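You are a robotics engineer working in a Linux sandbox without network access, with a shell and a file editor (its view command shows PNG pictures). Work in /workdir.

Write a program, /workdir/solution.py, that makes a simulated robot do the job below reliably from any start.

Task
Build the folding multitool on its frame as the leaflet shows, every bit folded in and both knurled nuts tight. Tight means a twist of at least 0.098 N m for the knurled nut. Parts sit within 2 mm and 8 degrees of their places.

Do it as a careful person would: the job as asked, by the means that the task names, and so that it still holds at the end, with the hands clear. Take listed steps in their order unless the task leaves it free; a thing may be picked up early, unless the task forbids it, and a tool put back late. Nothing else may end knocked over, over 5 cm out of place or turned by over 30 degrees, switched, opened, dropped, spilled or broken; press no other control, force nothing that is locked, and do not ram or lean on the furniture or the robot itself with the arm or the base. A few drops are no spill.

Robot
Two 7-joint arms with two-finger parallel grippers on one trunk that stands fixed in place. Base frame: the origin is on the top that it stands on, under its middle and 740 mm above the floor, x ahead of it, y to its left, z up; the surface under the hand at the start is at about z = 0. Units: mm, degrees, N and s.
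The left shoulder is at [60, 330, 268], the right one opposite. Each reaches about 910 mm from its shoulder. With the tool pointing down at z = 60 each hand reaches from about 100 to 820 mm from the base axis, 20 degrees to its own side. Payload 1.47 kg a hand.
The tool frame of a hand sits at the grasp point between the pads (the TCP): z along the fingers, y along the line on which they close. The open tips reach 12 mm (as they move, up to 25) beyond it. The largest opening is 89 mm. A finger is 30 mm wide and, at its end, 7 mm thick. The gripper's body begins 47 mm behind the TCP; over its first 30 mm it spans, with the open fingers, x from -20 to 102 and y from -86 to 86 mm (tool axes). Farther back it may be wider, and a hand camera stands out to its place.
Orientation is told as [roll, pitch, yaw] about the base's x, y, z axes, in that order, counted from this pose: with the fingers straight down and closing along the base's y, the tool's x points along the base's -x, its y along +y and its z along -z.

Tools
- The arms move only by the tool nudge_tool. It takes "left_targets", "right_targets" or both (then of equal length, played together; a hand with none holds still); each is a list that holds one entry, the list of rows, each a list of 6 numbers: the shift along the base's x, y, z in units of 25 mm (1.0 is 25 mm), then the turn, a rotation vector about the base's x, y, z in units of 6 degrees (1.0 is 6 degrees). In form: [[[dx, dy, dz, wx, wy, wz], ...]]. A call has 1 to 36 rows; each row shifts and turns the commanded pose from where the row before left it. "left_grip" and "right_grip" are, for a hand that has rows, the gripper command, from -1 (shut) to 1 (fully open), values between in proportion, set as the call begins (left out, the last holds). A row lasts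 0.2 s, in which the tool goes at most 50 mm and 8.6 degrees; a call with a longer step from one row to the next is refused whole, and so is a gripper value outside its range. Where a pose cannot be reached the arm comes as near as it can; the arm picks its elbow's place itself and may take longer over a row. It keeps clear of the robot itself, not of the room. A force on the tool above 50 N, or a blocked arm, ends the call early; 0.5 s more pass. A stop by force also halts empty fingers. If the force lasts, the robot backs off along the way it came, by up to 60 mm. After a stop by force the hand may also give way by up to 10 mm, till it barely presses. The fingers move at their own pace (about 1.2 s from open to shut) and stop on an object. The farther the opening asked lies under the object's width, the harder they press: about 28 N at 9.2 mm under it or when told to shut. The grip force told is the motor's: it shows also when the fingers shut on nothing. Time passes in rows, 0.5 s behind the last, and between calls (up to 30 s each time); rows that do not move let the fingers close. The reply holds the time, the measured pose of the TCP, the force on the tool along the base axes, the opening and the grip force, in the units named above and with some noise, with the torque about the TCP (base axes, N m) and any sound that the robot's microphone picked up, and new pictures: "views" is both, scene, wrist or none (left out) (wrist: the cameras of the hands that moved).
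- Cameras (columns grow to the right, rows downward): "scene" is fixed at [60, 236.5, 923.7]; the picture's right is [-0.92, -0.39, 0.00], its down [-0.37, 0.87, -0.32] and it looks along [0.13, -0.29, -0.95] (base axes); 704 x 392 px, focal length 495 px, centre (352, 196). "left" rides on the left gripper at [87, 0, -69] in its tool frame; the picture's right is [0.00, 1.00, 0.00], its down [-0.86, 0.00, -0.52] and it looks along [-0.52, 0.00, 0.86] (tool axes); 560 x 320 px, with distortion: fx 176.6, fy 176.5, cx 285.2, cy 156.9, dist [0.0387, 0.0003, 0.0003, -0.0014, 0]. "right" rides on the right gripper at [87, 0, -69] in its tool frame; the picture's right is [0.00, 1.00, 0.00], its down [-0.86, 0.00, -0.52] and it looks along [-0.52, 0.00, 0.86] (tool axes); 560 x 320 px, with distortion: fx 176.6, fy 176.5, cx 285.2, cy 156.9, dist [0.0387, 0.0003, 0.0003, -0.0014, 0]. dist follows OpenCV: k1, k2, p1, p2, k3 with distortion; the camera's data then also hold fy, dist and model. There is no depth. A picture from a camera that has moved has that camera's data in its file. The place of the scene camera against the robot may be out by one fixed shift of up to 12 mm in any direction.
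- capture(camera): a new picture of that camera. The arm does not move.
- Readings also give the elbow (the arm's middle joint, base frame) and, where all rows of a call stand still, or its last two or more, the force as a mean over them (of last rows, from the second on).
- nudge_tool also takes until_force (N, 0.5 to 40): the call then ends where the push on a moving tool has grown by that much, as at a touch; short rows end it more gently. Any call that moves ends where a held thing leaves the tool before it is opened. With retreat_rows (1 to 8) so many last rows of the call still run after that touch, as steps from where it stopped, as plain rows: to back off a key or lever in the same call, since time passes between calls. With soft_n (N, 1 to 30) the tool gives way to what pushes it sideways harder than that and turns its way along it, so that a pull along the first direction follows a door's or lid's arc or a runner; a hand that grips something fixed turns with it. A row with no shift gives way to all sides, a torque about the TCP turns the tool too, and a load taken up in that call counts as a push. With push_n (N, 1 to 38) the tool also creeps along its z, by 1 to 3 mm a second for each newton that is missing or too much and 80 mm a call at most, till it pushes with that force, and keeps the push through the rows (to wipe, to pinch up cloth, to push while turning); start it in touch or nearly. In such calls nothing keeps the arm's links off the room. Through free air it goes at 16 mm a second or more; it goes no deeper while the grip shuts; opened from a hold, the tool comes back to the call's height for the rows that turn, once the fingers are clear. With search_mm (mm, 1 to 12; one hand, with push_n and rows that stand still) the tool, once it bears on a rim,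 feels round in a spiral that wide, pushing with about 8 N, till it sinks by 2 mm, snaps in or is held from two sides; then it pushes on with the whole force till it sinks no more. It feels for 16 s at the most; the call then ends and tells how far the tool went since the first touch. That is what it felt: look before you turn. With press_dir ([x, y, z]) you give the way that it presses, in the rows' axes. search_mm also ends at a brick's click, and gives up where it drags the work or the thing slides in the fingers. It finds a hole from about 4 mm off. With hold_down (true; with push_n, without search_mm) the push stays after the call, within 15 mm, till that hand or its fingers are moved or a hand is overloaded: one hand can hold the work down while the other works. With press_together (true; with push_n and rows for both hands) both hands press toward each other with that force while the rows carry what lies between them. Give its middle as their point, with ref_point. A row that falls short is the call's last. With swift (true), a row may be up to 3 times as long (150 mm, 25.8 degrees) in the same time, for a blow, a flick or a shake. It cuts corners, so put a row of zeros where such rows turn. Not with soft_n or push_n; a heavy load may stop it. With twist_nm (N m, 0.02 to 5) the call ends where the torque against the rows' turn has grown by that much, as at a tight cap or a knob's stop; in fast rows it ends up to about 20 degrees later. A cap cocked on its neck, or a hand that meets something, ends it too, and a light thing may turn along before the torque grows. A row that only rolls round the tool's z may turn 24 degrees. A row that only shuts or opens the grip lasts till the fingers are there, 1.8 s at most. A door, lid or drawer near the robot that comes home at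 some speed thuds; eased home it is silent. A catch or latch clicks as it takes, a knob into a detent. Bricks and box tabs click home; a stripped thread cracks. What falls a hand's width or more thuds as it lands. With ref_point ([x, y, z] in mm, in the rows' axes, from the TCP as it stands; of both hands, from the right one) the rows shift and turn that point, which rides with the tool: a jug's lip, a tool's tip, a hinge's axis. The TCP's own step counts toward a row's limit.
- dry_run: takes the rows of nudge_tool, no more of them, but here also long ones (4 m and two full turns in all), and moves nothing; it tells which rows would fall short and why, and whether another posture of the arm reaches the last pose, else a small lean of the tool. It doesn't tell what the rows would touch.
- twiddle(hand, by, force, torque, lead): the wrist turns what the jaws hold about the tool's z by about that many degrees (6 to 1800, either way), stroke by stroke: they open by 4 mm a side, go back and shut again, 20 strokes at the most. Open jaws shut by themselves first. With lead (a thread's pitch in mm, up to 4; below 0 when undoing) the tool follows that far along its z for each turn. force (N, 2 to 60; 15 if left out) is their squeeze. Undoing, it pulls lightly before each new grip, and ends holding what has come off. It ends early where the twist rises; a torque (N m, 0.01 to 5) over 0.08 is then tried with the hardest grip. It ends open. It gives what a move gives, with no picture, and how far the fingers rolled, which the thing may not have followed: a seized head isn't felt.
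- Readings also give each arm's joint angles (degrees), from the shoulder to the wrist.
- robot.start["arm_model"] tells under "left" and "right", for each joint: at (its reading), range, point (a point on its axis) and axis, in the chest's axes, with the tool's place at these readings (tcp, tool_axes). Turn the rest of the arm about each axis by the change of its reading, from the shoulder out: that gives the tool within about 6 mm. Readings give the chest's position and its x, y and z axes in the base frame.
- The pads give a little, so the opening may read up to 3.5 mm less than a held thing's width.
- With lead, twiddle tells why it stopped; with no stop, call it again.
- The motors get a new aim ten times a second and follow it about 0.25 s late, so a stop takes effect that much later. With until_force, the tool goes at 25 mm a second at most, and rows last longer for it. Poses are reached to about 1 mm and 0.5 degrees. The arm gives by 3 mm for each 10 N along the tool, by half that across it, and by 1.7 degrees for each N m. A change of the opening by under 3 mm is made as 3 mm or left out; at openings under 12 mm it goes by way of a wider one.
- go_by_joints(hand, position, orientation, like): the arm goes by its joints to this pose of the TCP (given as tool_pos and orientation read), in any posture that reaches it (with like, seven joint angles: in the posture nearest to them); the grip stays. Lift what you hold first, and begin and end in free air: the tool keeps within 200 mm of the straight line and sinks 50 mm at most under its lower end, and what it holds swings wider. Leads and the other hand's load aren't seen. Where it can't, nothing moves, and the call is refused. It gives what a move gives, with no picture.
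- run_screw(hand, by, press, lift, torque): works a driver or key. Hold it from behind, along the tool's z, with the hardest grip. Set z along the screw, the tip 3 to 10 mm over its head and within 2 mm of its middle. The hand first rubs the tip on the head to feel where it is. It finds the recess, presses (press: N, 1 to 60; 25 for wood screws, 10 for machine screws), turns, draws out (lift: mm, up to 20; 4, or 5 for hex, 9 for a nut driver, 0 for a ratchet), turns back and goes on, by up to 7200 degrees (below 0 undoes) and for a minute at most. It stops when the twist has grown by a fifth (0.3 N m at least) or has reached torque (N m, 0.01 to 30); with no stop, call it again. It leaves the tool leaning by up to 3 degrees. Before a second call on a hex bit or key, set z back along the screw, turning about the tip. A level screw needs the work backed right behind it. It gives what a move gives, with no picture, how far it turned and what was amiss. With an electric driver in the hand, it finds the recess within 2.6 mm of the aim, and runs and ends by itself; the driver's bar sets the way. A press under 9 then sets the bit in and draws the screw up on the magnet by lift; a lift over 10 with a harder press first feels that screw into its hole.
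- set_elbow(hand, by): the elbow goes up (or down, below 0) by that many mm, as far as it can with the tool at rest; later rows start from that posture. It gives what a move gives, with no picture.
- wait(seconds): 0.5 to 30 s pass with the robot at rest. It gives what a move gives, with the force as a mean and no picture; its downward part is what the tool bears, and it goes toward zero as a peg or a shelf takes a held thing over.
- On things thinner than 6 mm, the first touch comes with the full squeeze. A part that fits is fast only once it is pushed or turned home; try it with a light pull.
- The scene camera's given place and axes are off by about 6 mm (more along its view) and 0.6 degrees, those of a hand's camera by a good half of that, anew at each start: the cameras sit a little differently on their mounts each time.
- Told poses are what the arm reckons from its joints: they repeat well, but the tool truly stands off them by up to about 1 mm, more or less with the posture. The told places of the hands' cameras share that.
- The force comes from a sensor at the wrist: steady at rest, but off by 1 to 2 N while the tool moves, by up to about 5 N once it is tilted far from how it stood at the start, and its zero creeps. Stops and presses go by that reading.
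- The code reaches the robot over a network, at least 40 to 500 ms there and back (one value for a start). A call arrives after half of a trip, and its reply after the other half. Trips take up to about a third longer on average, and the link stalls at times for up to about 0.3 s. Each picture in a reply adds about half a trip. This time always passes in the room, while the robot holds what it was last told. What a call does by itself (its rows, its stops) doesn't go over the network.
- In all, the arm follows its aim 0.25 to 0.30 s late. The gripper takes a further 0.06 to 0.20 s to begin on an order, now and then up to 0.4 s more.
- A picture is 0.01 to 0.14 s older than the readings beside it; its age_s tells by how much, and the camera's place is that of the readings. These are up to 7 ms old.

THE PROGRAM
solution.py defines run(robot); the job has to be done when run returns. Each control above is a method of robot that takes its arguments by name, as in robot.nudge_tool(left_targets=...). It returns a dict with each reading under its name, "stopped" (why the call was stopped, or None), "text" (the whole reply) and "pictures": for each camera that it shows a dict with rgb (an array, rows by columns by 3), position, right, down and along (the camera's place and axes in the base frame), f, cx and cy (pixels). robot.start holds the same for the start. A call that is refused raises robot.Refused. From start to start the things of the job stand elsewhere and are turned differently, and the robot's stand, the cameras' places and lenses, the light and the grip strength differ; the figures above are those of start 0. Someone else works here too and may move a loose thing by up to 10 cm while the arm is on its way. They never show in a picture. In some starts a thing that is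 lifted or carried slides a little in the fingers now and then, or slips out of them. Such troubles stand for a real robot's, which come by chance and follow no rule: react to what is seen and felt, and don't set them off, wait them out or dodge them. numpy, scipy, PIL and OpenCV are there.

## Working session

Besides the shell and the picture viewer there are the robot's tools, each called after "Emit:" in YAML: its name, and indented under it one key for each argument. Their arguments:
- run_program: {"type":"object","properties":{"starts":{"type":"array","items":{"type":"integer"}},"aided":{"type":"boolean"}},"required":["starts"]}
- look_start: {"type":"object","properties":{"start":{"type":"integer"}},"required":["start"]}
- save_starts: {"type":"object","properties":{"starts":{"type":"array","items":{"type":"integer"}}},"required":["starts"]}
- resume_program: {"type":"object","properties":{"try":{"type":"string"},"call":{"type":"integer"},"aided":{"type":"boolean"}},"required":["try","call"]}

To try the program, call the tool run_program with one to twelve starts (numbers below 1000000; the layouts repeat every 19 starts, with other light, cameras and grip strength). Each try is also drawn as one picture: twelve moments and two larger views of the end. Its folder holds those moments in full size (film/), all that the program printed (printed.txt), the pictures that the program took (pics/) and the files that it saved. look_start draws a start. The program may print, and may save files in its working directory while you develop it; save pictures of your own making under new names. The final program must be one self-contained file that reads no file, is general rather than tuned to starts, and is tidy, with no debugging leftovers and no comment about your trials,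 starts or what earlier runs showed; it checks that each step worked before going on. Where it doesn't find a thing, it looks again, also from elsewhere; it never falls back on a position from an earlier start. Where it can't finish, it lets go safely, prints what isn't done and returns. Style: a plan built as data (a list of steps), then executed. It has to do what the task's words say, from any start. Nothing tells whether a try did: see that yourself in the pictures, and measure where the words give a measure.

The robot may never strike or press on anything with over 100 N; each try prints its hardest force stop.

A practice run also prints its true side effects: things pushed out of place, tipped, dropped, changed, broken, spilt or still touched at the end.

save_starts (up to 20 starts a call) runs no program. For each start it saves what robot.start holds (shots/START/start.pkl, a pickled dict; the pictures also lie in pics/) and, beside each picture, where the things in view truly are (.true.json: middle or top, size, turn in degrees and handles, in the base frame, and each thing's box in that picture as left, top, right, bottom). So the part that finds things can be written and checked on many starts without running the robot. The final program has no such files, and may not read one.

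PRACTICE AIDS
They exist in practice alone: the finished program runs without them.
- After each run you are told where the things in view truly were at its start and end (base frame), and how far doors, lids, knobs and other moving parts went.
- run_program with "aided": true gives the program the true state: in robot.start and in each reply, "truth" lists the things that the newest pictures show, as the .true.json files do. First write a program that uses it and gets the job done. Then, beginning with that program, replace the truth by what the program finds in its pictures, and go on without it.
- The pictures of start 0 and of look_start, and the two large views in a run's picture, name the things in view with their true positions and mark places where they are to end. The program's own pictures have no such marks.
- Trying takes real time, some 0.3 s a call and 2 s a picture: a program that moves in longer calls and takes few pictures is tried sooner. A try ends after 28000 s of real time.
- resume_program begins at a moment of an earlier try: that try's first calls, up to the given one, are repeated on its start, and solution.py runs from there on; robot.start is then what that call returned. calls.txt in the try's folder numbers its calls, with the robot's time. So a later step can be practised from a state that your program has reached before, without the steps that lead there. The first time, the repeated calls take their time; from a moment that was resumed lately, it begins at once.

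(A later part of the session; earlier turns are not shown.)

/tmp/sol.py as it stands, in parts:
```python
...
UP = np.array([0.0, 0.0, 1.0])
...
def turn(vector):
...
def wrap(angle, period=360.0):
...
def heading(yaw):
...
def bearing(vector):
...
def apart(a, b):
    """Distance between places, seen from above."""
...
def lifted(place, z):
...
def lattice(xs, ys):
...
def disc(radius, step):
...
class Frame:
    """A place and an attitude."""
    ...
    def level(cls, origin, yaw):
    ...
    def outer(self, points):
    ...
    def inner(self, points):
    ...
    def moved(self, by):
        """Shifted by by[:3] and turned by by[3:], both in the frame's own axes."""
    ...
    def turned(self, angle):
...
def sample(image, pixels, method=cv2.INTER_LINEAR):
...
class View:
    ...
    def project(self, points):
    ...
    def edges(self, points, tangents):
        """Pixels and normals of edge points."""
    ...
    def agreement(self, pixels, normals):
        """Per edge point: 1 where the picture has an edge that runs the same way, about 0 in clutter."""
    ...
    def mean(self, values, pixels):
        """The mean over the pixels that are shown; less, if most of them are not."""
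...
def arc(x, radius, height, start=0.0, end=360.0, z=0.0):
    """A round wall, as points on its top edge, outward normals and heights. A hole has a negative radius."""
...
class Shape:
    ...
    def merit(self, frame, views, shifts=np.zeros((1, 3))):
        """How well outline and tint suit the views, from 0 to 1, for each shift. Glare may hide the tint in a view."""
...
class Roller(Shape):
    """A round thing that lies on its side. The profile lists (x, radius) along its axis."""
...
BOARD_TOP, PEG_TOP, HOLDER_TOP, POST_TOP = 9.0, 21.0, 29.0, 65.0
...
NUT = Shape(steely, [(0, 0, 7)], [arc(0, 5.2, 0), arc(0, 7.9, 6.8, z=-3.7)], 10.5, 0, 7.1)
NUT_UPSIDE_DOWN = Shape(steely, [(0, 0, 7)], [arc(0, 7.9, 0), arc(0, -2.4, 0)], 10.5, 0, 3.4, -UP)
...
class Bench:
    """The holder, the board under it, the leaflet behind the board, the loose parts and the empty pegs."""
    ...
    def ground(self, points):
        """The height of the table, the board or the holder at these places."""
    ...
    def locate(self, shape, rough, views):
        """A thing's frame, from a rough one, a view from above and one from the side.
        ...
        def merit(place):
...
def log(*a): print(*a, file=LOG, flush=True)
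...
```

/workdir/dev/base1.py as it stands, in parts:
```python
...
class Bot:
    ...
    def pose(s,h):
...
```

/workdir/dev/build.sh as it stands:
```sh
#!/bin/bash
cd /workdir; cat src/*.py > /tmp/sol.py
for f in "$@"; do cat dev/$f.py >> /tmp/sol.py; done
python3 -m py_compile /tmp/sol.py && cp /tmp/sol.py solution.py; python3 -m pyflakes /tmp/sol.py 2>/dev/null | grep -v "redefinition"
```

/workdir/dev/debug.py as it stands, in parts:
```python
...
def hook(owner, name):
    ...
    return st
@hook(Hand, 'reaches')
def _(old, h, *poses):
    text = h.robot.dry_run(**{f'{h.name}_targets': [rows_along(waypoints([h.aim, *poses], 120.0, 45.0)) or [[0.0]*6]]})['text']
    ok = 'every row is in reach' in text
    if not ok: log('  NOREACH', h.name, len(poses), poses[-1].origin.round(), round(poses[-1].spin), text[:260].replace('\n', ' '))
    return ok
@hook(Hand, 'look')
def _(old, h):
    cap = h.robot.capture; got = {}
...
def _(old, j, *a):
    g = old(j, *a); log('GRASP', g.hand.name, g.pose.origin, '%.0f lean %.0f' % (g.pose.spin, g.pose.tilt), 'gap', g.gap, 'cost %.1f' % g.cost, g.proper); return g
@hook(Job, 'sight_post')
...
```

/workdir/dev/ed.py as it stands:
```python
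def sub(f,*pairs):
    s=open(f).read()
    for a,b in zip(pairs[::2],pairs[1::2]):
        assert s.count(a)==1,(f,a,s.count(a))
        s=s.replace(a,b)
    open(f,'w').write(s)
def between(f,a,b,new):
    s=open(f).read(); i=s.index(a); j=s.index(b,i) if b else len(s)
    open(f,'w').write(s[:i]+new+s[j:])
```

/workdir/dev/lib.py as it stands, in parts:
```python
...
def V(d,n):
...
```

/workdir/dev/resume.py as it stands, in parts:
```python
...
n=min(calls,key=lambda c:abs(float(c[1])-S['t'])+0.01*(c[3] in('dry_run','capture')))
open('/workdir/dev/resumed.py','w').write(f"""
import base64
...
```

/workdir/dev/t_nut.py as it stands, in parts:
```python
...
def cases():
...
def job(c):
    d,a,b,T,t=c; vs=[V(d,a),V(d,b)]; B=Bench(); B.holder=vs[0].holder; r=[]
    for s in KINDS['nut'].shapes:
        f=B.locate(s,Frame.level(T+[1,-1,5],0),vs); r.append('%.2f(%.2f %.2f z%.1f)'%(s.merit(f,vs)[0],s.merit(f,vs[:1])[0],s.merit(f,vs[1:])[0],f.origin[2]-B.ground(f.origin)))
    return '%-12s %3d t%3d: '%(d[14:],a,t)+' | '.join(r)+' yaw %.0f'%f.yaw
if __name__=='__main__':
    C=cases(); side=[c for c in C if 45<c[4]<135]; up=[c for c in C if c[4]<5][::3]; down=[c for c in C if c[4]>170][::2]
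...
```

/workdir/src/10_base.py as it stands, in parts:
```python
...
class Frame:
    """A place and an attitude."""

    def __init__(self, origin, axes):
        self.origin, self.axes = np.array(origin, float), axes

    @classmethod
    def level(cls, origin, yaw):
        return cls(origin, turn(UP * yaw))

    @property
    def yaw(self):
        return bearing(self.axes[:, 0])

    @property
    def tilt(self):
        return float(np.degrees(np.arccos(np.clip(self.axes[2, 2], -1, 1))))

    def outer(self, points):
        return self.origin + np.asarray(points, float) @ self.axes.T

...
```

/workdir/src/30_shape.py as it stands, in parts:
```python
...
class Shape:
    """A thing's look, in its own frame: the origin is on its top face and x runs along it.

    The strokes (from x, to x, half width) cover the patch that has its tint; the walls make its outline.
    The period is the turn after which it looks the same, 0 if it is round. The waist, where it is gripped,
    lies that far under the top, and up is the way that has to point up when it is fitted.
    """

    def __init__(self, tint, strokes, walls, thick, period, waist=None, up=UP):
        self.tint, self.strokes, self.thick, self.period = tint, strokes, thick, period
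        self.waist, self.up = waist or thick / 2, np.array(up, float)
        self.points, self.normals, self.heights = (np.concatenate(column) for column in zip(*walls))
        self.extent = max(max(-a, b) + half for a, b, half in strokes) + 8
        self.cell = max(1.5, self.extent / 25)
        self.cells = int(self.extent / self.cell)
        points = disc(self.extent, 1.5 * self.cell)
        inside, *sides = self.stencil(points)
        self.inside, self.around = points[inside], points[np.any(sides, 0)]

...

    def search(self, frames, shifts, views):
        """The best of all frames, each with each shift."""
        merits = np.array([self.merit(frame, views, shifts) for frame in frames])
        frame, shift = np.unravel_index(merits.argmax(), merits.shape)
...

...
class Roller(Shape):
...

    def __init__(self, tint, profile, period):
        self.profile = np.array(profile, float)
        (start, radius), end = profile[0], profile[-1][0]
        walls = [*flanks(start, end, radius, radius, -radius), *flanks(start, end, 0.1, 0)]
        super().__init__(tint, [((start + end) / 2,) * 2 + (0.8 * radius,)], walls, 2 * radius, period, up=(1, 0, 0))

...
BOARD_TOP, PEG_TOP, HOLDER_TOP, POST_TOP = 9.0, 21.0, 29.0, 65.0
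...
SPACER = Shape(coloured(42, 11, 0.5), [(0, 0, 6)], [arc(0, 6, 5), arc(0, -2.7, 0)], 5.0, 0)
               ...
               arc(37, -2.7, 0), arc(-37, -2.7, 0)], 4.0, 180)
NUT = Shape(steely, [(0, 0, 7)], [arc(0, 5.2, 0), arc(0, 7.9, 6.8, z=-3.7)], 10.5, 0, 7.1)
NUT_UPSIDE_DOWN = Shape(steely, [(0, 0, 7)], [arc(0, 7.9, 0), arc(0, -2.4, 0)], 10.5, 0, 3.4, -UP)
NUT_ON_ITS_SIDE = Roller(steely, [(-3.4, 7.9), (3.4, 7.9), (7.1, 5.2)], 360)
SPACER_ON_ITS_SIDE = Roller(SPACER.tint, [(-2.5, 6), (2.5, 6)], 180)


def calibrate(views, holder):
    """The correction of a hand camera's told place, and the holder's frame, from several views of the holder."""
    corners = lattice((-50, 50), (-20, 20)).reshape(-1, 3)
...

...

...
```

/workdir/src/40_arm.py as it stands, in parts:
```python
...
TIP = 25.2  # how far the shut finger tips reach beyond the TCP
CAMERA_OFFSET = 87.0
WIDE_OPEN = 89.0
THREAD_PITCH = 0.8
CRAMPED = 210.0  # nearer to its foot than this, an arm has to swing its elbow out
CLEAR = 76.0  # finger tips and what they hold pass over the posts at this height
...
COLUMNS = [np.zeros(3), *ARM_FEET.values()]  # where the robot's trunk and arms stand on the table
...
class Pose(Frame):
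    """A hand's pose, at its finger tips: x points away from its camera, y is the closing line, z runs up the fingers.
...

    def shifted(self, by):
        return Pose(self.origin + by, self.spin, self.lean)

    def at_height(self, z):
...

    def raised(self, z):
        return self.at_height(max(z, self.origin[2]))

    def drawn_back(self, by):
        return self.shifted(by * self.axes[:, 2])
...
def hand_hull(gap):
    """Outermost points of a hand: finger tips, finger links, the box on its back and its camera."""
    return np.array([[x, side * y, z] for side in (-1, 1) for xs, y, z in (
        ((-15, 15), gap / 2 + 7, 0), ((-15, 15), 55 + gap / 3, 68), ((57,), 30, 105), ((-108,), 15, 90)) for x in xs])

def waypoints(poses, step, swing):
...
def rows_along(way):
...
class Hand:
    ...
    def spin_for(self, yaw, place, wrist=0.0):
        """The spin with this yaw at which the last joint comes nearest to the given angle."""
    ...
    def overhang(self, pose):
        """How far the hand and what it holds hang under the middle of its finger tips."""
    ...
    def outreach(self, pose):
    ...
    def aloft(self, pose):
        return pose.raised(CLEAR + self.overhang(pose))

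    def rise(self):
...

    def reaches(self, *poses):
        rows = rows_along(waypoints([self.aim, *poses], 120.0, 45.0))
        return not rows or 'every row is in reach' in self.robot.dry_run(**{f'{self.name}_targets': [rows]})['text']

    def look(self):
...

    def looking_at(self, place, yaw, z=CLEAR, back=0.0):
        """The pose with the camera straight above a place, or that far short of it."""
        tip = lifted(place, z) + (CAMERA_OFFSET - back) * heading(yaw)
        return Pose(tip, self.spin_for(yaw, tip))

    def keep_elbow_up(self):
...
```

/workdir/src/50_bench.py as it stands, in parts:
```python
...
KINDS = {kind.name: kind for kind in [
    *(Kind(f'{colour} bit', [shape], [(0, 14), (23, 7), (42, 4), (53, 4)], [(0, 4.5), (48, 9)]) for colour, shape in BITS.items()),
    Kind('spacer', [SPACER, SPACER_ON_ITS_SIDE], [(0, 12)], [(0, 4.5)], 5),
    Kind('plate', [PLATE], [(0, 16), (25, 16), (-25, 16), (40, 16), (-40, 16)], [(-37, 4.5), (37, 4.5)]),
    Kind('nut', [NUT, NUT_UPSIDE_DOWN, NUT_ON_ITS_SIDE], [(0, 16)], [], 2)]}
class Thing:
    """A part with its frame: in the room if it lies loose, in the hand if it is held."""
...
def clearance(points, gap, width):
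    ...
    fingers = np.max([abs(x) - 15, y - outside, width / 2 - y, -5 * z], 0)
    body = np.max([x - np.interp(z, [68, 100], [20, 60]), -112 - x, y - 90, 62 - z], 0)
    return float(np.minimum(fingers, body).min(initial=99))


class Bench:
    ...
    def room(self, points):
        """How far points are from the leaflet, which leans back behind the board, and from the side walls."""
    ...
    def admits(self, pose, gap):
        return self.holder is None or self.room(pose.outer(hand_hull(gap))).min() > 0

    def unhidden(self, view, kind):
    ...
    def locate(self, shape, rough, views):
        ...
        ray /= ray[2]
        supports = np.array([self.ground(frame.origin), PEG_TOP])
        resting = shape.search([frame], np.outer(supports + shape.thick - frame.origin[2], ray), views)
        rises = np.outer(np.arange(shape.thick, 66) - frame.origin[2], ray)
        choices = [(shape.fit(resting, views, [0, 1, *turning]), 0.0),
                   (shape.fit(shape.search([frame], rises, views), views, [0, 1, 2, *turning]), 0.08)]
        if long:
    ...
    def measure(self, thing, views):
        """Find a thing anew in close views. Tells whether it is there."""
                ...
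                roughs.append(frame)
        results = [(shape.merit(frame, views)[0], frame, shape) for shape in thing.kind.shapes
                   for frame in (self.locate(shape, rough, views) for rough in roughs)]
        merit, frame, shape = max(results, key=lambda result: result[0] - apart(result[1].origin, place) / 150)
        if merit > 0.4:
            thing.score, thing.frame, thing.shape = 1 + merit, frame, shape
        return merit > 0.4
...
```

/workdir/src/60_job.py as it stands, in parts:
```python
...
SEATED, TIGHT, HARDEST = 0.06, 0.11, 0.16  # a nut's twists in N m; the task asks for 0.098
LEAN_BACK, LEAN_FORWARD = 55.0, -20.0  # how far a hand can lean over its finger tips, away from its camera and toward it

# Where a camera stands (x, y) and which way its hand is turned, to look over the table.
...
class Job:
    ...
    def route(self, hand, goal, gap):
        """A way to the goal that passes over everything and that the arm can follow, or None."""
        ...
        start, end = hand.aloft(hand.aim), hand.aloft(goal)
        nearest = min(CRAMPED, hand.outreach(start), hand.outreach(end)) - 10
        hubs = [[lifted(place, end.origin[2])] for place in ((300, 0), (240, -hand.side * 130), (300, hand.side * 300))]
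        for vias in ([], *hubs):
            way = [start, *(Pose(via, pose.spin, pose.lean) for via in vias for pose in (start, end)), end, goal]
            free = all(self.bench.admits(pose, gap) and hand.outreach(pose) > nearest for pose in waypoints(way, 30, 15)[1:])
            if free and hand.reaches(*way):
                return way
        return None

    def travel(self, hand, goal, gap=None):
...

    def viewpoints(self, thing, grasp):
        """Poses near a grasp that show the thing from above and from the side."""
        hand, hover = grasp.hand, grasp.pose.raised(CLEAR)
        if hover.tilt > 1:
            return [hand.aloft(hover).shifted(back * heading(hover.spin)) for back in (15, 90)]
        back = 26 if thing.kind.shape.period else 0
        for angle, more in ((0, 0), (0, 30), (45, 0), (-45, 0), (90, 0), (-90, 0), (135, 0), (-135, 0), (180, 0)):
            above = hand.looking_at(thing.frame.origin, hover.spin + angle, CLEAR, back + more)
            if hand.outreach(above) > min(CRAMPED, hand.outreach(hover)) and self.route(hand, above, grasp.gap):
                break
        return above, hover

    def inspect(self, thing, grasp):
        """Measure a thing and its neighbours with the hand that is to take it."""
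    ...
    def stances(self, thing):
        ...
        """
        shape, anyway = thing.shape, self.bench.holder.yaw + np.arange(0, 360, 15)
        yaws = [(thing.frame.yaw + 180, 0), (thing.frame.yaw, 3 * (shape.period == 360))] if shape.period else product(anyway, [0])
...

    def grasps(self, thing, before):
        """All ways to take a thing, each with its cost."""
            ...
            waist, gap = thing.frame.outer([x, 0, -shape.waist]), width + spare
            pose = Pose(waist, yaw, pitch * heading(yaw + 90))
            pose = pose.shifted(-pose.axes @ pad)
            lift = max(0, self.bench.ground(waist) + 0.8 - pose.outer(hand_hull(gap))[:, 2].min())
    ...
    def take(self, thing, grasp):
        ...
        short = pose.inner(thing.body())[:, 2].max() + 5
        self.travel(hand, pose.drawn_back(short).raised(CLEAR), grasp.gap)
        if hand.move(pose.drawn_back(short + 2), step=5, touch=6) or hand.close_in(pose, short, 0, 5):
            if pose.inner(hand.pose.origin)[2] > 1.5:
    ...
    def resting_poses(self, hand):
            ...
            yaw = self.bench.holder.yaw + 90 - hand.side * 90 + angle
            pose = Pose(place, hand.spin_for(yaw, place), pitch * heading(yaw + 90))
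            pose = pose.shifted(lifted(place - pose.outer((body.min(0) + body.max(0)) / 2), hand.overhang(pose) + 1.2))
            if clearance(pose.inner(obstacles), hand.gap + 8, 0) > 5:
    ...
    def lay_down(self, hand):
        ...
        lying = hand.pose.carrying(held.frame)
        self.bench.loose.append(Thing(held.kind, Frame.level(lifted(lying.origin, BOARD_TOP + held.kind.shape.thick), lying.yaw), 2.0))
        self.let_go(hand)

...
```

View /tmp/n.png

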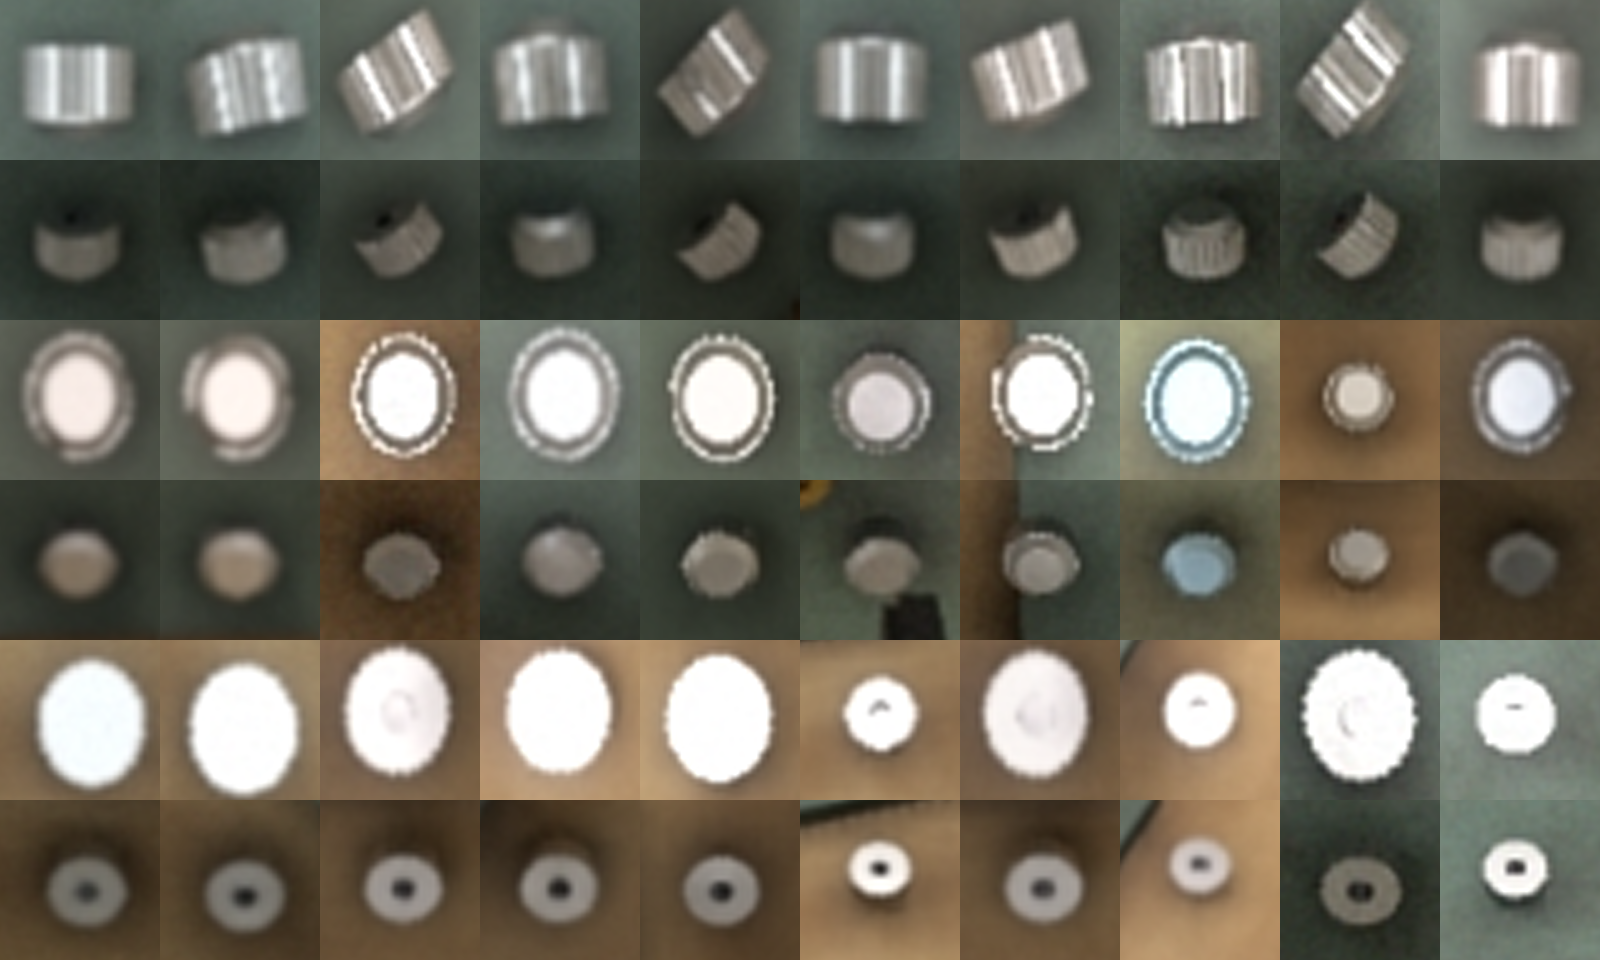

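```bash
cd /workdir && cat > dev/t_nut2.py <<'E'
from t_nut import *
SIDE=Roller(steely, [(-4.6, 7.9), (4.6, 7.9), (5.9, 5.2)], 360)
def ribs(f,v):
    pts=f.outer(lattice(np.arange(-3,3.1,1),np.arange(-5,5.1,0.5)).reshape(-1,3)-UP)
    px,n=v.edges(pts,f.axes[:,0]); return v.agreement(px,n).mean()
def hole(face,v):
    g=v.rgb.mean(2)+5
    ring=np.median(sample(g,v.project(face.outer(arc(0,4.4,0)[0]))))
    core=sample(cv2.GaussianBlur(g,(0,0),0.7),v.project(face.outer(disc(2,0.5)))).min()
    return np.log(ring/core)
def job(c):
    d,a,b,T,t=c; vs=[V(d,a),V(d,b)]; B=Bench(); B.holder=vs[0].holder; r=[]
    fs=[B.locate(s,Frame.level(T+[1,-1,5],0),vs) for s in (NUT,NUT_UPSIDE_DOWN,SIDE)]
    f=fs[2]
    s='%-12s %3d t%3d: '%(d[14:],a,t)+' '.join('%.2f'%s.merit(g,vs)[0] for s,g in zip((NUT,NUT_UPSIDE_DOWN,SIDE),fs))
    s+=' ribs %.2f %.2f'%(ribs(f,vs[0]),ribs(f,vs[1]))+' hole %.2f %.2f'%(hole(fs[1],vs[0]),hole(fs[1],vs[1]))
    if 45<t<135:
        e=f.inner(vs[1].camera.origin); k=np.sign(e[0])
        s+=' z%.1f faces %s end %.2f err %s'%(f.origin[2]-B.ground(f.origin),'cap' if k>0 else 'open',hole(f.moved([k*5.2,0,-7.9,0,90,0]),vs[1]),(f.origin-T)[:2].round(1))
    return s
if __name__=='__main__':
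    C=cases(); side=[c for c in C if 45<c[4]<135]; up=[c for c in C if c[4]<5][::3]; down=[c for c in C if c[4]>170]
    for r in Pool(2).map(job,side+up+down): print(r)
E
time python3 dev/t_nut2.py
```

```text
023_start4    65 t 90: 0.58 0.52 0.64 ribs 0.41 -0.14 hole 0.19 0.60 z15.8 faces open end 0.34 err [0.4 1. ]
023_start4    67 t 90: 0.59 0.61 0.63 ribs 0.34 -0.29 hole 0.51 -0.05 z15.8 faces cap end 0.29 err [1.3 2.4]
028_start4    29 t 90: 0.57 0.50 0.61 ribs 0.47 -0.01 hole 0.25 0.06 z15.8 faces cap end 0.66 err [0. 1.]
028_start4    31 t 90: 0.60 0.62 0.61 ribs 0.34 -0.06 hole 0.35 -0.03 z15.8 faces open end 0.21 err [-1.7  0.7]
028_start4    42 t 90: 0.46 0.34 0.63 ribs 0.16 -0.25 hole 0.56 0.98 z15.8 faces open end 0.21 err [ 1.8 -1.5]
028_start4    44 t 90: 0.67 0.65 0.59 ribs 0.61 -0.29 hole 0.26 0.08 z15.8 faces cap end 0.24 err [-0.  -1.7]
028_start6    30 t 90: 0.57 0.42 0.69 ribs 0.38 -0.18 hole 0.62 0.93 z15.8 faces cap end 0.40 err [ 1.  -0.5]
028_start6    32 t 90: 0.54 0.61 0.70 ribs 0.41 0.05 hole 0.18 0.04 z11.8 faces cap end 0.13 err [-0.9 -1.5]
028_start6    38 t 90: 0.47 0.48 0.58 ribs 0.30 -0.03 hole 0.24 0.46 z15.8 faces open end 0.21 err [-1.9  2.2]
028_start6    40 t 90: 0.67 0.67 0.59 ribs 0.38 -0.20 hole 0.38 0.03 z15.8 faces open end 0.25 err [ 0.3 -0.6]
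023_start3    68 t  0: 0.80 0.77 0.71 ribs 0.11 0.44 hole -0.07 -0.03
023_start4    72 t  0: 0.85 0.72 0.67 ribs 0.21 -0.01 hole -0.02 -0.03
025_start3     1 t  0: 0.78 0.72 0.68 ribs 0.15 0.43 hole -0.07 -0.04
026_start0    63 t  0: 0.84 0.73 0.63 ribs 0.15 0.29 hole 0.01 0.01
026_start1    85 t  0: 0.77 0.73 0.60 ribs 0.11 0.23 hole 0.01 0.03
026_start14   70 t  0: 0.79 0.69 0.62 ribs 0.18 0.08 hole 0.00 0.05
027_start1    90 t  0: 0.81 0.79 0.67 ribs 0.26 -0.28 hole -0.01 -0.02
027_start11   65 t  0: 0.84 0.73 0.62 ribs 0.20 0.23 hole -0.00 0.03
027_start11   78 t  0: 0.84 0.74 0.64 ribs 0.19 0.24 hole -0.00 0.00
027_start12   73 t  0: 0.78 0.77 0.61 ribs 0.48 -0.14 hole 0.09 -0.00
027_start17   49 t  0: 0.70 0.72 0.59 ribs 0.11 -0.25 hole -0.01 -0.00
027_start17   82 t  0: 0.82 0.73 0.65 ribs 0.19 0.18 hole -0.02 -0.01
027_start2    68 t  0: 0.81 0.65 0.57 ribs 0.11 0.36 hole 0.00 0.01
027_start8    28 t  0: 0.76 0.68 0.65 ribs 0.39 -0.15 hole 0.03 -0.03
027_start9    68 t  0: 0.83 0.72 0.63 ribs 0.20 -0.19 hole -0.00 -0.01
027_start9    74 t  0: 0.79 0.79 0.58 ribs -0.06 0.14 hole 0.03 0.02
028_start11   33 t  0: 0.86 0.69 0.71 ribs 0.20 -0.00 hole -0.02 0.04
028_start11   49 t  0: 0.87 0.62 0.71 ribs 0.26 -0.08 hole 0.02 0.00
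028_start13   26 t  0: 0.82 0.74 0.65 ribs 0.13 0.25 hole -0.02 0.05
028_start15   36 t  0: 0.91 0.62 0.74 ribs 0.25 0.04 hole 0.02 -0.02
028_start17   26 t  0: 0.89 0.64 0.69 ribs 0.05 0.25 hole -0.07 -0.02
028_start3    26 t  0: 0.84 0.71 0.63 ribs 0.23 0.22 hole -0.01 -0.06
028_start9    24 t  0: 0.90 0.65 0.70 ribs 0.20 0.21 hole -0.06 -0.02
023_start4    61 t180: 0.73 0.88 0.67 ribs 0.02 -0.03 hole 0.01 0.60
023_start4    63 t180: 0.74 0.89 0.67 ribs 0.00 0.30 hole 0.00 0.88
027_start6    67 t180: 0.71 0.94 0.65 ribs -0.00 0.09 hole 0.07 0.94
027_start6    69 t180: 0.79 0.91 0.64 ribs -0.00 0.22 hole 0.00 1.07
028_start4    25 t180: 0.72 0.90 0.58 ribs 0.00 0.10 hole 0.00 0.99
028_start4    27 t180: 0.83 0.92 0.69 ribs 0.19 0.18 hole 0.25 0.86
028_start6    26 t180: 0.71 0.93 0.67 ribs 0.00 0.09 hole 0.09 0.76
028_start6    28 t180: 0.83 0.90 0.70 ribs 0.08 0.18 hole 0.14 0.55
028_start6    34 t180: 0.66 0.89 0.60 ribs -0.02 0.30 hole 0.10 0.87
028_start6    36 t180: 0.80 0.91 0.68 ribs -0.02 0.08 hole 0.18 0.96
real	0m19.878s
user	0m35.034s
sys	0m0.471s
```

```bash
cd /workdir && cat > /tmp/e1.py <<'E'
import sys; sys.path.insert(0,'/workdir/dev')
from ed import *
sub('src/30_shape.py',
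'''    lies that far under the top, and up is the way that has to point up when it is fitted.
    """

    def __init__(self, tint, strokes, walls, thick, period, waist=None, up=UP):
        self.tint, self.strokes, self.thick, self.period = tint, strokes, thick, period
''','''    lies that far under the top, and up is the way that has to point up when it is fitted. The favour tells it
    from a like shape: its advantage where the middle of its top looks even, and where a hole or a groove shows there.
    """

    def __init__(self, tint, strokes, walls, thick, period, waist=None, up=UP, favour=(0.0, 0.0)):
        self.tint, self.strokes, self.thick, self.period, self.favour = tint, strokes, thick, period, favour
''',
'''    def search(self, frames, shifts, views):
''','''    def advantage(self, frame, views):
        dips = []
        for view in views:
            ring, core = (sample(view.contrast, view.project(frame.outer(points))) for points in (arc(0, 4.4, 0)[0], disc(2, 0.5)))
            dips.append(np.median(ring) - core.min())
        return np.interp(max(dips), (0.1, 0.25), self.favour)

    def search(self, frames, shifts, views):
''',
'''    def __init__(self, tint, profile, period):
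''','''    def __init__(self, tint, profile, favour=(0.0, 0.0)):
''',
'''walls, 2 * radius, period, up=(1, 0, 0))''','''walls, 2 * radius, 360, up=(1, 0, 0), favour=favour)''',
'''10.5, 0, 7.1)
''','''10.5, 0, 7.1, favour=(0.15, -0.15))
''',
'''NUT_ON_ITS_SIDE = Roller(steely, [(-3.4, 7.9), (3.4, 7.9), (7.1, 5.2)], 360)
SPACER_ON_ITS_SIDE = Roller(SPACER.tint, [(-2.5, 6), (2.5, 6)], 180)
''','''NUT_ON_ITS_SIDE = Roller(steely, [(-4.6, 7.9), (4.6, 7.9), (5.9, 5.2)], favour=(0.0, 0.14))
SPACER_ON_ITS_SIDE = Roller(SPACER.tint, [(-2.5, 6), (2.5, 6)])
''')
sub('src/50_bench.py',
'''        merit, frame, shape = max(results, key=lambda result: result[0] - apart(result[1].origin, place) / 150)
        if merit > 0.4:
''','''        merit, frame, shape = max(results, key=lambda result: result[0] + result[2].advantage(result[1], views)
                                  - apart(result[1].origin, place) / 150)
        if shape is thing.shape and shape.up[2] == 0 and abs(wrap(frame.yaw - thing.frame.yaw)) > 90:
            frame = frame.turned(180)  # a roller's ends look much alike, and it does not swap them by itself
        if merit > 0.4:
''')
E
python3 /tmp/e1.py; cat > dev/t_nut2.py <<'E'
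from t_nut import *
def job(c):
    d,a,b,T,t=c; vs=[V(d,a),V(d,b)]; B=Bench(); B.holder=vs[0].holder; S=KINDS['nut'].shapes
    th=Thing(KINDS['nut'],Frame.level(lifted(T+[2,-2,0],15),0)); B.measure(th,vs); k=S.index(th.shape)
    fs=[B.locate(s,Frame.level(T+[1,-1,5],0),vs) for s in S]
    sc=[s.merit(g,vs)[0]+s.advantage(g,vs) for s,g in zip(S,fs)]
    want=0 if t<5 else 1 if t>170 else 2
    margin=sc[want]-max(x for i,x in enumerate(sc) if i!=want)
    return (k==want, margin,'%-12s %3d t%3d: '%(d[14:],a,t)+' '.join('%.2f'%x for x in sc)+' got %d err %s z%.1f'%(k,(th.frame.origin-T)[:2].round(1),th.frame.origin[2]-B.ground(T)))
if __name__=='__main__':
    C=cases(); R=Pool(2).map(job,C); print(len(R),sum(r[0] for r in R))
    for r in sorted(R)[:22]: print(r[0],'%.2f'%r[1],r[2])
    print([r[2] for r in R if 't  0' in r[2] and not r[2].endswith('z10.5')])
E
time python3 dev/t_nut2.py
```

```text
87 84
False -0.04 023_start4    65 t 90: 0.73 0.52 0.70 got 0 err [-1.  -0.8] z10.5
False 0.00 028_start4    31 t 90: 0.45 0.62 0.62 got 1 err [ 0.3 -2. ] z10.5
False 0.08 028_start4    44 t 90: 0.52 0.65 0.73 got 1 err [ 0.9 -2.8] z5.7
True 0.03 028_start6    40 t 90: 0.52 0.67 0.70 got 2 err [-1.9  1.3] z11.3
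True 0.06 028_start6    28 t180: 0.68 0.90 0.84 got 1 err [ 1.  -1.2] z10.5
True 0.08 023_start4    63 t180: 0.59 0.89 0.81 got 1 err [-0.7 -1.5] z10.5
True 0.08 023_start4    67 t 90: 0.55 0.61 0.70 got 2 err [1.3 2.4] z15.8
True 0.08 028_start4    27 t180: 0.68 0.92 0.83 got 1 err [ 0.6 -0.3] z10.5
True 0.09 028_start6    32 t 90: 0.69 0.61 0.78 got 2 err [-0.8 -1.5] z11.8
True 0.10 028_start6    36 t180: 0.65 0.91 0.82 got 1 err [0.  1.1] z10.5
True 0.11 028_start6    26 t180: 0.56 0.93 0.81 got 1 err [ 0.8 -0.5] z10.5
True 0.13 027_start6    69 t180: 0.64 0.91 0.78 got 1 err [ 0.7 -0.6] z10.5
True 0.13 027_start17   49 t  0: 0.85 0.72 0.59 got 0 err [0.1 0.2] z10.5
True 0.15 026_start14   65 t  0: 0.94 0.80 0.68 got 0 err [-0.2  0.2] z10.5
True 0.15 027_start6    67 t180: 0.56 0.94 0.79 got 1 err [ 0.7 -0.8] z10.5
True 0.15 028_start6    34 t180: 0.51 0.89 0.74 got 1 err [0.1 0.4] z10.5
True 0.15 027_start9    74 t  0: 0.94 0.79 0.64 got 0 err [-0.7 -0.6] z10.5
True 0.15 028_start11   24 t  0: 0.96 0.81 0.71 got 0 err [0.4 0.3] z10.5
True 0.16 027_start12   73 t  0: 0.93 0.77 0.61 got 0 err [ 1.  -0.2] z10.5
True 0.16 027_start6    65 t  0: 0.92 0.76 0.56 got 0 err [0.3 0.4] z10.5
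True 0.17 027_start12   55 t  0: 0.94 0.77 0.52 got 0 err [ 1. -0.] z10.5
True 0.17 028_start4    29 t 90: 0.42 0.50 0.68 got 2 err [ 2.3 -1. ] z15.8
['027_start11   28 t  0: 0.87 0.63 0.66 got 0 err [ 1.8 -1.6] z5.9', '028_start15   27 t  0: 1.03 0.79 0.63 got 0 err [-1.9 -2.1] z14.5']
real	1m8.986s
user	2m13.165s
sys	0m0.777s
```

```bash
cd /workdir && cat > /tmp/e1.py <<'E'
import sys; sys.path.insert(0,'/workdir/dev')
from ed import *
sub('src/30_shape.py',
''' when it is fitted. The favour tells it
    from a like shape: its advantage where the middle of its top looks even, and where a hole or a groove shows there.
''',''' when it is fitted.
''',
', up=UP, favour=(0.0, 0.0)):',', up=UP):',
'self.period, self.favour = tint, strokes, thick, period, favour','self.period = tint, strokes, thick, period',
'profile, favour=(0.0, 0.0)):','profile):',
', up=(1, 0, 0), favour=favour)',', up=(1, 0, 0))',
', favour=(0.15, -0.15))',')',
', favour=(0.0, 0.14))',')',
'''def calibrate(views, holder):
''','''def nut_shape(frames, views):
    """How a nut lies, from the best frame for each shape. Only its cap is even, and on its side it is not round from above."""
    face, dips = frames[NUT_UPSIDE_DOWN], []
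    for view in views:
        ring, core = (sample(view.contrast, view.project(face.outer(points))) for points in (arc(0, 4.4, 0)[0], disc(2, 0.5)))
        dips.append(np.median(ring) - core.min())
    shape, least = (NUT, 0.62) if max(dips) < 0.17 else (NUT_UPSIDE_DOWN, 0.68)
    return shape if shape.merit(frames[shape], views[:1])[0] > least else NUT_ON_ITS_SIDE


def calibrate(views, holder):
''')
between('src/30_shape.py','    def advantage(','    def search(','')
between('src/50_bench.py','        results = [(shape.merit(frame, views)[0], frame, shape)','        if shape is thing.shape and','''        frames = {shape: max((self.locate(shape, rough, views) for rough in roughs),
                             key=lambda frame: shape.merit(frame, views)[0] - apart(frame.origin, place) / 150)
                  for shape in thing.kind.shapes}
        merits = {shape: shape.merit(frame, views)[0] for shape, frame in frames.items()}
        shape = nut_shape(frames, views) if NUT in frames else max(merits, key=merits.get)
        frame, merit = frames[shape], merits[shape]
''')
sub('src/50_bench.py',
'''        supports = np.array([self.ground(frame.origin), PEG_TOP])
''','''        supports = np.unique([*self.ground(frame.origin + disc(8, 8)), PEG_TOP])
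''',
'np.arange(shape.thick, 66)','np.arange(supports[0] + shape.thick, 66)',
'[0, 1, 2, *turning]), 0.08)]','[0, 1, 2, *turning]), 0.08 if long else 0.15)]')
E
python3 /tmp/e1.py; cat > dev/t_nut2.py <<'E'
from t_nut import *
def job(c):
    d,a,b,T,t=c; vs=[V(d,a),V(d,b)]; B=Bench(); B.holder=vs[0].holder; S=KINDS['nut'].shapes
    th=Thing(KINDS['nut'],Frame.level(lifted(T+[2,-2,0],15),0)); B.measure(th,vs); k=S.index(th.shape)
    want=0 if t<5 else 1 if t>170 else 2
    z=th.frame.origin[2]-th.shape.thick-(T[2]-(8 if want==2 else 5))
    return (k==want, abs(z)>1 or want==2,'%-12s %3d t%3d: '%(d[14:],a,t)+' got %d above %.2f err %s dz%.1f yaw %.0f'%(k,th.shape.merit(th.frame,vs[:1])[0],(th.frame.origin-T)[:2].round(1),z,th.frame.yaw), th.shape.merit(th.frame,vs[:1])[0],want)
if __name__=='__main__':
    C=cases(); R=Pool(2).map(job,C); print(len(R),sum(r[0] for r in R))
    for r in R:
        if not r[0] or r[1]: print(r[0],r[2])
    print([min(r[3] for r in R if r[4]==k) for k in (0,1)])
E
time python3 dev/t_nut2.py
```

```text
87 86
True 023_start4    65 t 90:  got 2 above 0.71 err [0.4 1. ] dz0.0 yaw -133
True 023_start4    67 t 90:  got 2 above 0.66 err [1.3 2.4] dz0.0 yaw -135
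False 027_start11   28 t  0:  got 2 above 0.46 err [ 1.  -0.6] dz0.0 yaw -45
True 028_start4    29 t 90:  got 2 above 0.66 err [ 2.3 -1. ] dz0.0 yaw 134
True 028_start4    31 t 90:  got 2 above 0.62 err [-1.7  0.7] dz0.0 yaw -44
True 028_start4    42 t 90:  got 2 above 0.61 err [ 0.6 -0.1] dz0.0 yaw 133
True 028_start4    44 t 90:  got 2 above 0.62 err [-1.3  0.6] dz0.0 yaw -48
True 028_start6    30 t 90:  got 2 above 0.70 err [-0.3 -2. ] dz0.0 yaw -131
True 028_start6    32 t 90:  got 2 above 0.61 err [-0.7 -1.9] dz0.0 yaw 47
True 028_start6    38 t 90:  got 2 above 0.60 err [0.2 0. ] dz0.0 yaw 136
True 028_start6    40 t 90:  got 2 above 0.57 err [ 0.3 -0.6] dz0.0 yaw 137
[np.float64(0.4588958753169272), np.float64(0.8378656516772084)]
real	0m52.853s
user	1m39.910s
sys	0m0.754s
```

```bash
cd /workdir && python3 - <<'E'
import sys; sys.path.insert(0,'dev')
from lib import *
for n in (28,29):
    v=V('027_start11',n); print(v.camera.origin, v.pose.origin, v.pose.spin, v.pose.tilt, v.project(np.array([150,-332,10.])))
E
cat > /tmp/e1.py <<'E'
import sys; sys.path.insert(0,'/workdir/dev')
from ed import *
sub('src/40_arm.py',
'CAMERA_OFFSET = 87.0\n','CAMERA = np.array([-87.0, 0.0, 94.0])  # where a hand carries its camera\n',
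'((-108,), 15, 90))','((-106,), 22, 80))',
'''    def shifted(self, by):
''','''    @classmethod
    def pitched(cls, tip, spin, pitch):
        """Leaning over the finger tips, away from the camera if the pitch is above 0."""
        return cls(tip, spin, pitch * heading(spin + 90))

    def shifted(self, by):
''',
'''    def raised(self, z):
        return self.at_height(max(z, self.origin[2]))

''','',
'''        return pose.raised(CLEAR + self.overhang(pose))
''','''        return pose.drawn_back(max(0, CLEAR + self.overhang(pose) - pose.origin[2]) / pose.axes[2, 2])
''',
'''    def reaches(self, *poses):
        rows = rows_along(waypoints([self.aim, *poses], 120.0, 45.0))
        return not rows or 'every row is in reach' in self.robot.dry_run(**{f'{self.name}_targets': [rows]})['text']
''','''    def hindrance(self, *poses):
        """Why the arm could not go through these poses; empty if it can."""
        rows = rows_along(waypoints([self.aim, *poses], 120.0, 45.0))
        text = self.robot.dry_run(**{f'{self.name}_targets': [rows]})['text'] if rows else ''
        return '' if 'every row is in reach' in text else text
''',
'''    def looking_at(self, place, yaw, z=CLEAR, back=0.0):
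        """The pose with the camera straight above a place, or that far short of it."""
        tip = lifted(place, z) + (CAMERA_OFFSET - back) * heading(yaw)
        return Pose(tip, self.spin_for(yaw, tip))
''','''    def looking_at(self, place, yaw, z=CLEAR, back=0.0, pitch=0.0):
        """The pose with the camera straight above a place, or that far short of it."""
        tip = lifted(place, z) - ((turn([0, pitch, 0]) @ CAMERA)[0] + back) * heading(yaw)
        return Pose.pitched(tip, self.spin_for(yaw, tip), pitch)
''')
sub('src/50_bench.py',
'''    body = np.max([x - np.interp(z, [68, 100], [20, 60]), -112 - x, y - 90, 62 - z], 0)
    return float(np.minimum(fingers, body).min(initial=99))
''','''    body = np.max([x - np.interp(z, [68, 100], [20, 60]), -22 - x, y - 90, 62 - z], 0)
    camera = np.max([x, -110 - x, y - 30, 72 - z], 0)
    return float(np.min([fingers, body, camera], initial=99))
''',
'''        return self.holder is None or self.room(pose.outer(hand_hull(gap))).min() > 0
''','''        hull = pose.outer(hand_hull(gap))
        return apart(hull[:, None], COLUMNS).min() > 48 and (self.holder is None or self.room(hull).min() > 0)
''')
sub('src/60_job.py',
'''LEAN_BACK, LEAN_FORWARD = 55.0, -20.0  # how far a hand can lean over its finger tips, away from its camera and toward it
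''','''LEAN_BACK, LEAN_FORWARD = 55.0, -20.0  # a hand's pitches for turning a thing over
''',
'''        nearest = min(CRAMPED, hand.outreach(start), hand.outreach(end)) - 10
        hubs = [[lifted(place, end.origin[2])] for place in ((300, 0), (240, -hand.side * 130), (300, hand.side * 300))]
''','''        if 1 < start.origin[2] - hand.aim.origin[2] < 10 and hand.hindrance(start):
            start = hand.aim
        nearest, height = min(CRAMPED, hand.outreach(start), hand.outreach(end)) - 10, max(start.origin[2], end.origin[2])
        hubs = [[lifted(place, height)] for place in ((300, 0), (240, -hand.side * 130), (300, hand.side * 300))]
''',
'''            free = all(self.bench.admits(pose, gap) and hand.outreach(pose) > nearest for pose in waypoints(way, 30, 15)[1:])
            if free and hand.reaches(*way):
                return way
        return None
''','''            if all(self.bench.admits(pose, gap) and hand.outreach(pose) > nearest for pose in waypoints(way, 30, 15)[1:]):
                hindrance = hand.hindrance(*way)
                if not hindrance:
                    return way
                if 'no clear posture' in hindrance:
                    break
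        return None
''',
'''        self.travel(hand, pose.drawn_back(short).raised(CLEAR), grasp.gap)
''','''        self.travel(hand, hand.aloft(pose), grasp.gap)
''',
'''            pose = Pose(waist, yaw, pitch * heading(yaw + 90))
''','''            pose = Pose.pitched(waist, yaw, pitch)
''',
'''            pose = Pose(place, hand.spin_for(yaw, place), pitch * heading(yaw + 90))
''','''            pose = Pose.pitched(place, hand.spin_for(yaw, place), pitch)
''',
'''        self.bench.loose.append(Thing(held.kind, Frame.level(lifted(lying.origin, BOARD_TOP + held.kind.shape.thick), lying.yaw), 2.0))
''','''        up = lying.axes @ held.shape.up
        shape = min(held.kind.shapes, key=lambda shape: abs(shape.up[2] - up[2]))
        frame = Frame.level(lifted(lying.origin, BOARD_TOP + shape.thick), lying.yaw if shape.up[2] else bearing(up))
        self.bench.loose.append(Thing(held.kind, frame, 2.0, shape))
''')
between('src/60_job.py','    def viewpoints(','    def inspect(','''    def viewpoints(self, thing, grasp):
        """Poses near a grasp that show the thing from above and from the side."""
        hand, hover = grasp.hand, grasp.hand.aloft(grasp.pose)
        yaw, back, pitch = hover.spin, 26 if thing.kind.shape.period else 0, 0
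        if hover.tilt > 1:
            yaw, back, pitch = bearing(hover.axes[:, 2]), -15, 12
        for angle, more in ((0, 0), (0, 30), (25, 0), (-25, 0), *product((45, -45, 90, -90, 135, -135, 180), [0])):
            above = hand.aloft(hand.looking_at(thing.frame.origin, yaw + angle, CLEAR, back + more, pitch))
            if hand.outreach(above) > min(CRAMPED, hand.outreach(hover)) and self.route(hand, above, grasp.gap):
                return above, hover
        return hover.drawn_back(30), hover

''')
between('src/60_job.py','        shape, anyway = thing.shape','    def grasps(','''        shape, place = thing.shape, thing.frame.origin
        column = min(COLUMNS, key=lambda column: apart(column, place))
        cramped = apart(column, place) < 200
        anyway = (bearing(place - column) if cramped else self.bench.holder.yaw) + np.arange(0, 360, 15)
        yaws = [(thing.frame.yaw + 180, 0), (thing.frame.yaw, 3 * (shape.period == 360))] if shape.period else product(anyway, [0])

        def leaning(pitch, cost):
            return pitch, [15 * np.sign(pitch), 0, 0] + (shape.thick - shape.waist - 0.8) * turn([0, -pitch, 0]) @ UP, cost

        if shape.up[2] < 0:
            ways = [leaning(LEAN_BACK, 0), (0, (0, 0, 2.5), 30)]
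        elif shape.up[2] == 0:
            ways = [(0, (x, 0, 3.5), 10 - x) for x in (10, 0)]
        else:
            depths = (1.9,) if shape is NUT else (shape.waist + 0.5, shape.waist - 1.2)
            ways = [(0, (x, 0, depth), abs(x) / 3 - depth) for x, depth in product((0, -6, 6, -11, 11), depths)]
        if cramped:
            ways += [leaning(pitch, 8 + abs(pitch) / 10 + 10 * (shape.up[2] <= 0)) for pitch in (-20, -32, 40, 55)]
        weight = 8 if shape.up[2] == 0 else 1
        return [(yaw, pitch, pad, weight * twist + cost) for (yaw, twist), (pitch, pad, cost) in product(yaws, ways)]

''')
sub('dev/debug.py',"@hook(Hand, 'reaches')","@hook(Hand, 'hindrance')",
'''    text = h.robot.dry_run(**{f'{h.name}_targets': [rows_along(waypoints([h.aim, *poses], 120.0, 45.0)) or [[0.0]*6]]})['text']
    ok = 'every row is in reach' in text
    if not ok: log('  NOREACH', h.name, len(poses), poses[-1].origin.round(), round(poses[-1].spin), text[:260].replace('\\n', ' '))
    return ok
''','''    text = old(h, *poses)
    if text: log('  NOREACH', h.name, len(poses), poses[-1].origin.round(), round(poses[-1].spin), poses[-1].lean.round(), text[:260].replace('\\n', ' '))
    return text
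''',
"'%.0f lean %.0f' % (g.pose.spin, g.pose.tilt)","'%.0f lean %.0f' % (g.pose.spin, g.pose.lean @ heading(g.pose.spin + 90))")
E
python3 /tmp/e1.py; grep -n "raised\|CAMERA_OFFSET\|reaches(" src/*.py
```

```text
[ 245.1  -113.85  171.72] [ 243.44 -201.39   76.  ] -89.99982546685325 0.2236067069308983 [216.55 231.51]
[245.4  -26.75 171.62] [ 243.74 -114.29   75.9 ] -89.99982546685325 0.2236067069308983 [226.79 265.99]
```

```bash
cd /workdir && dev/build.sh debug nutonly
```

```text
(no output)
```

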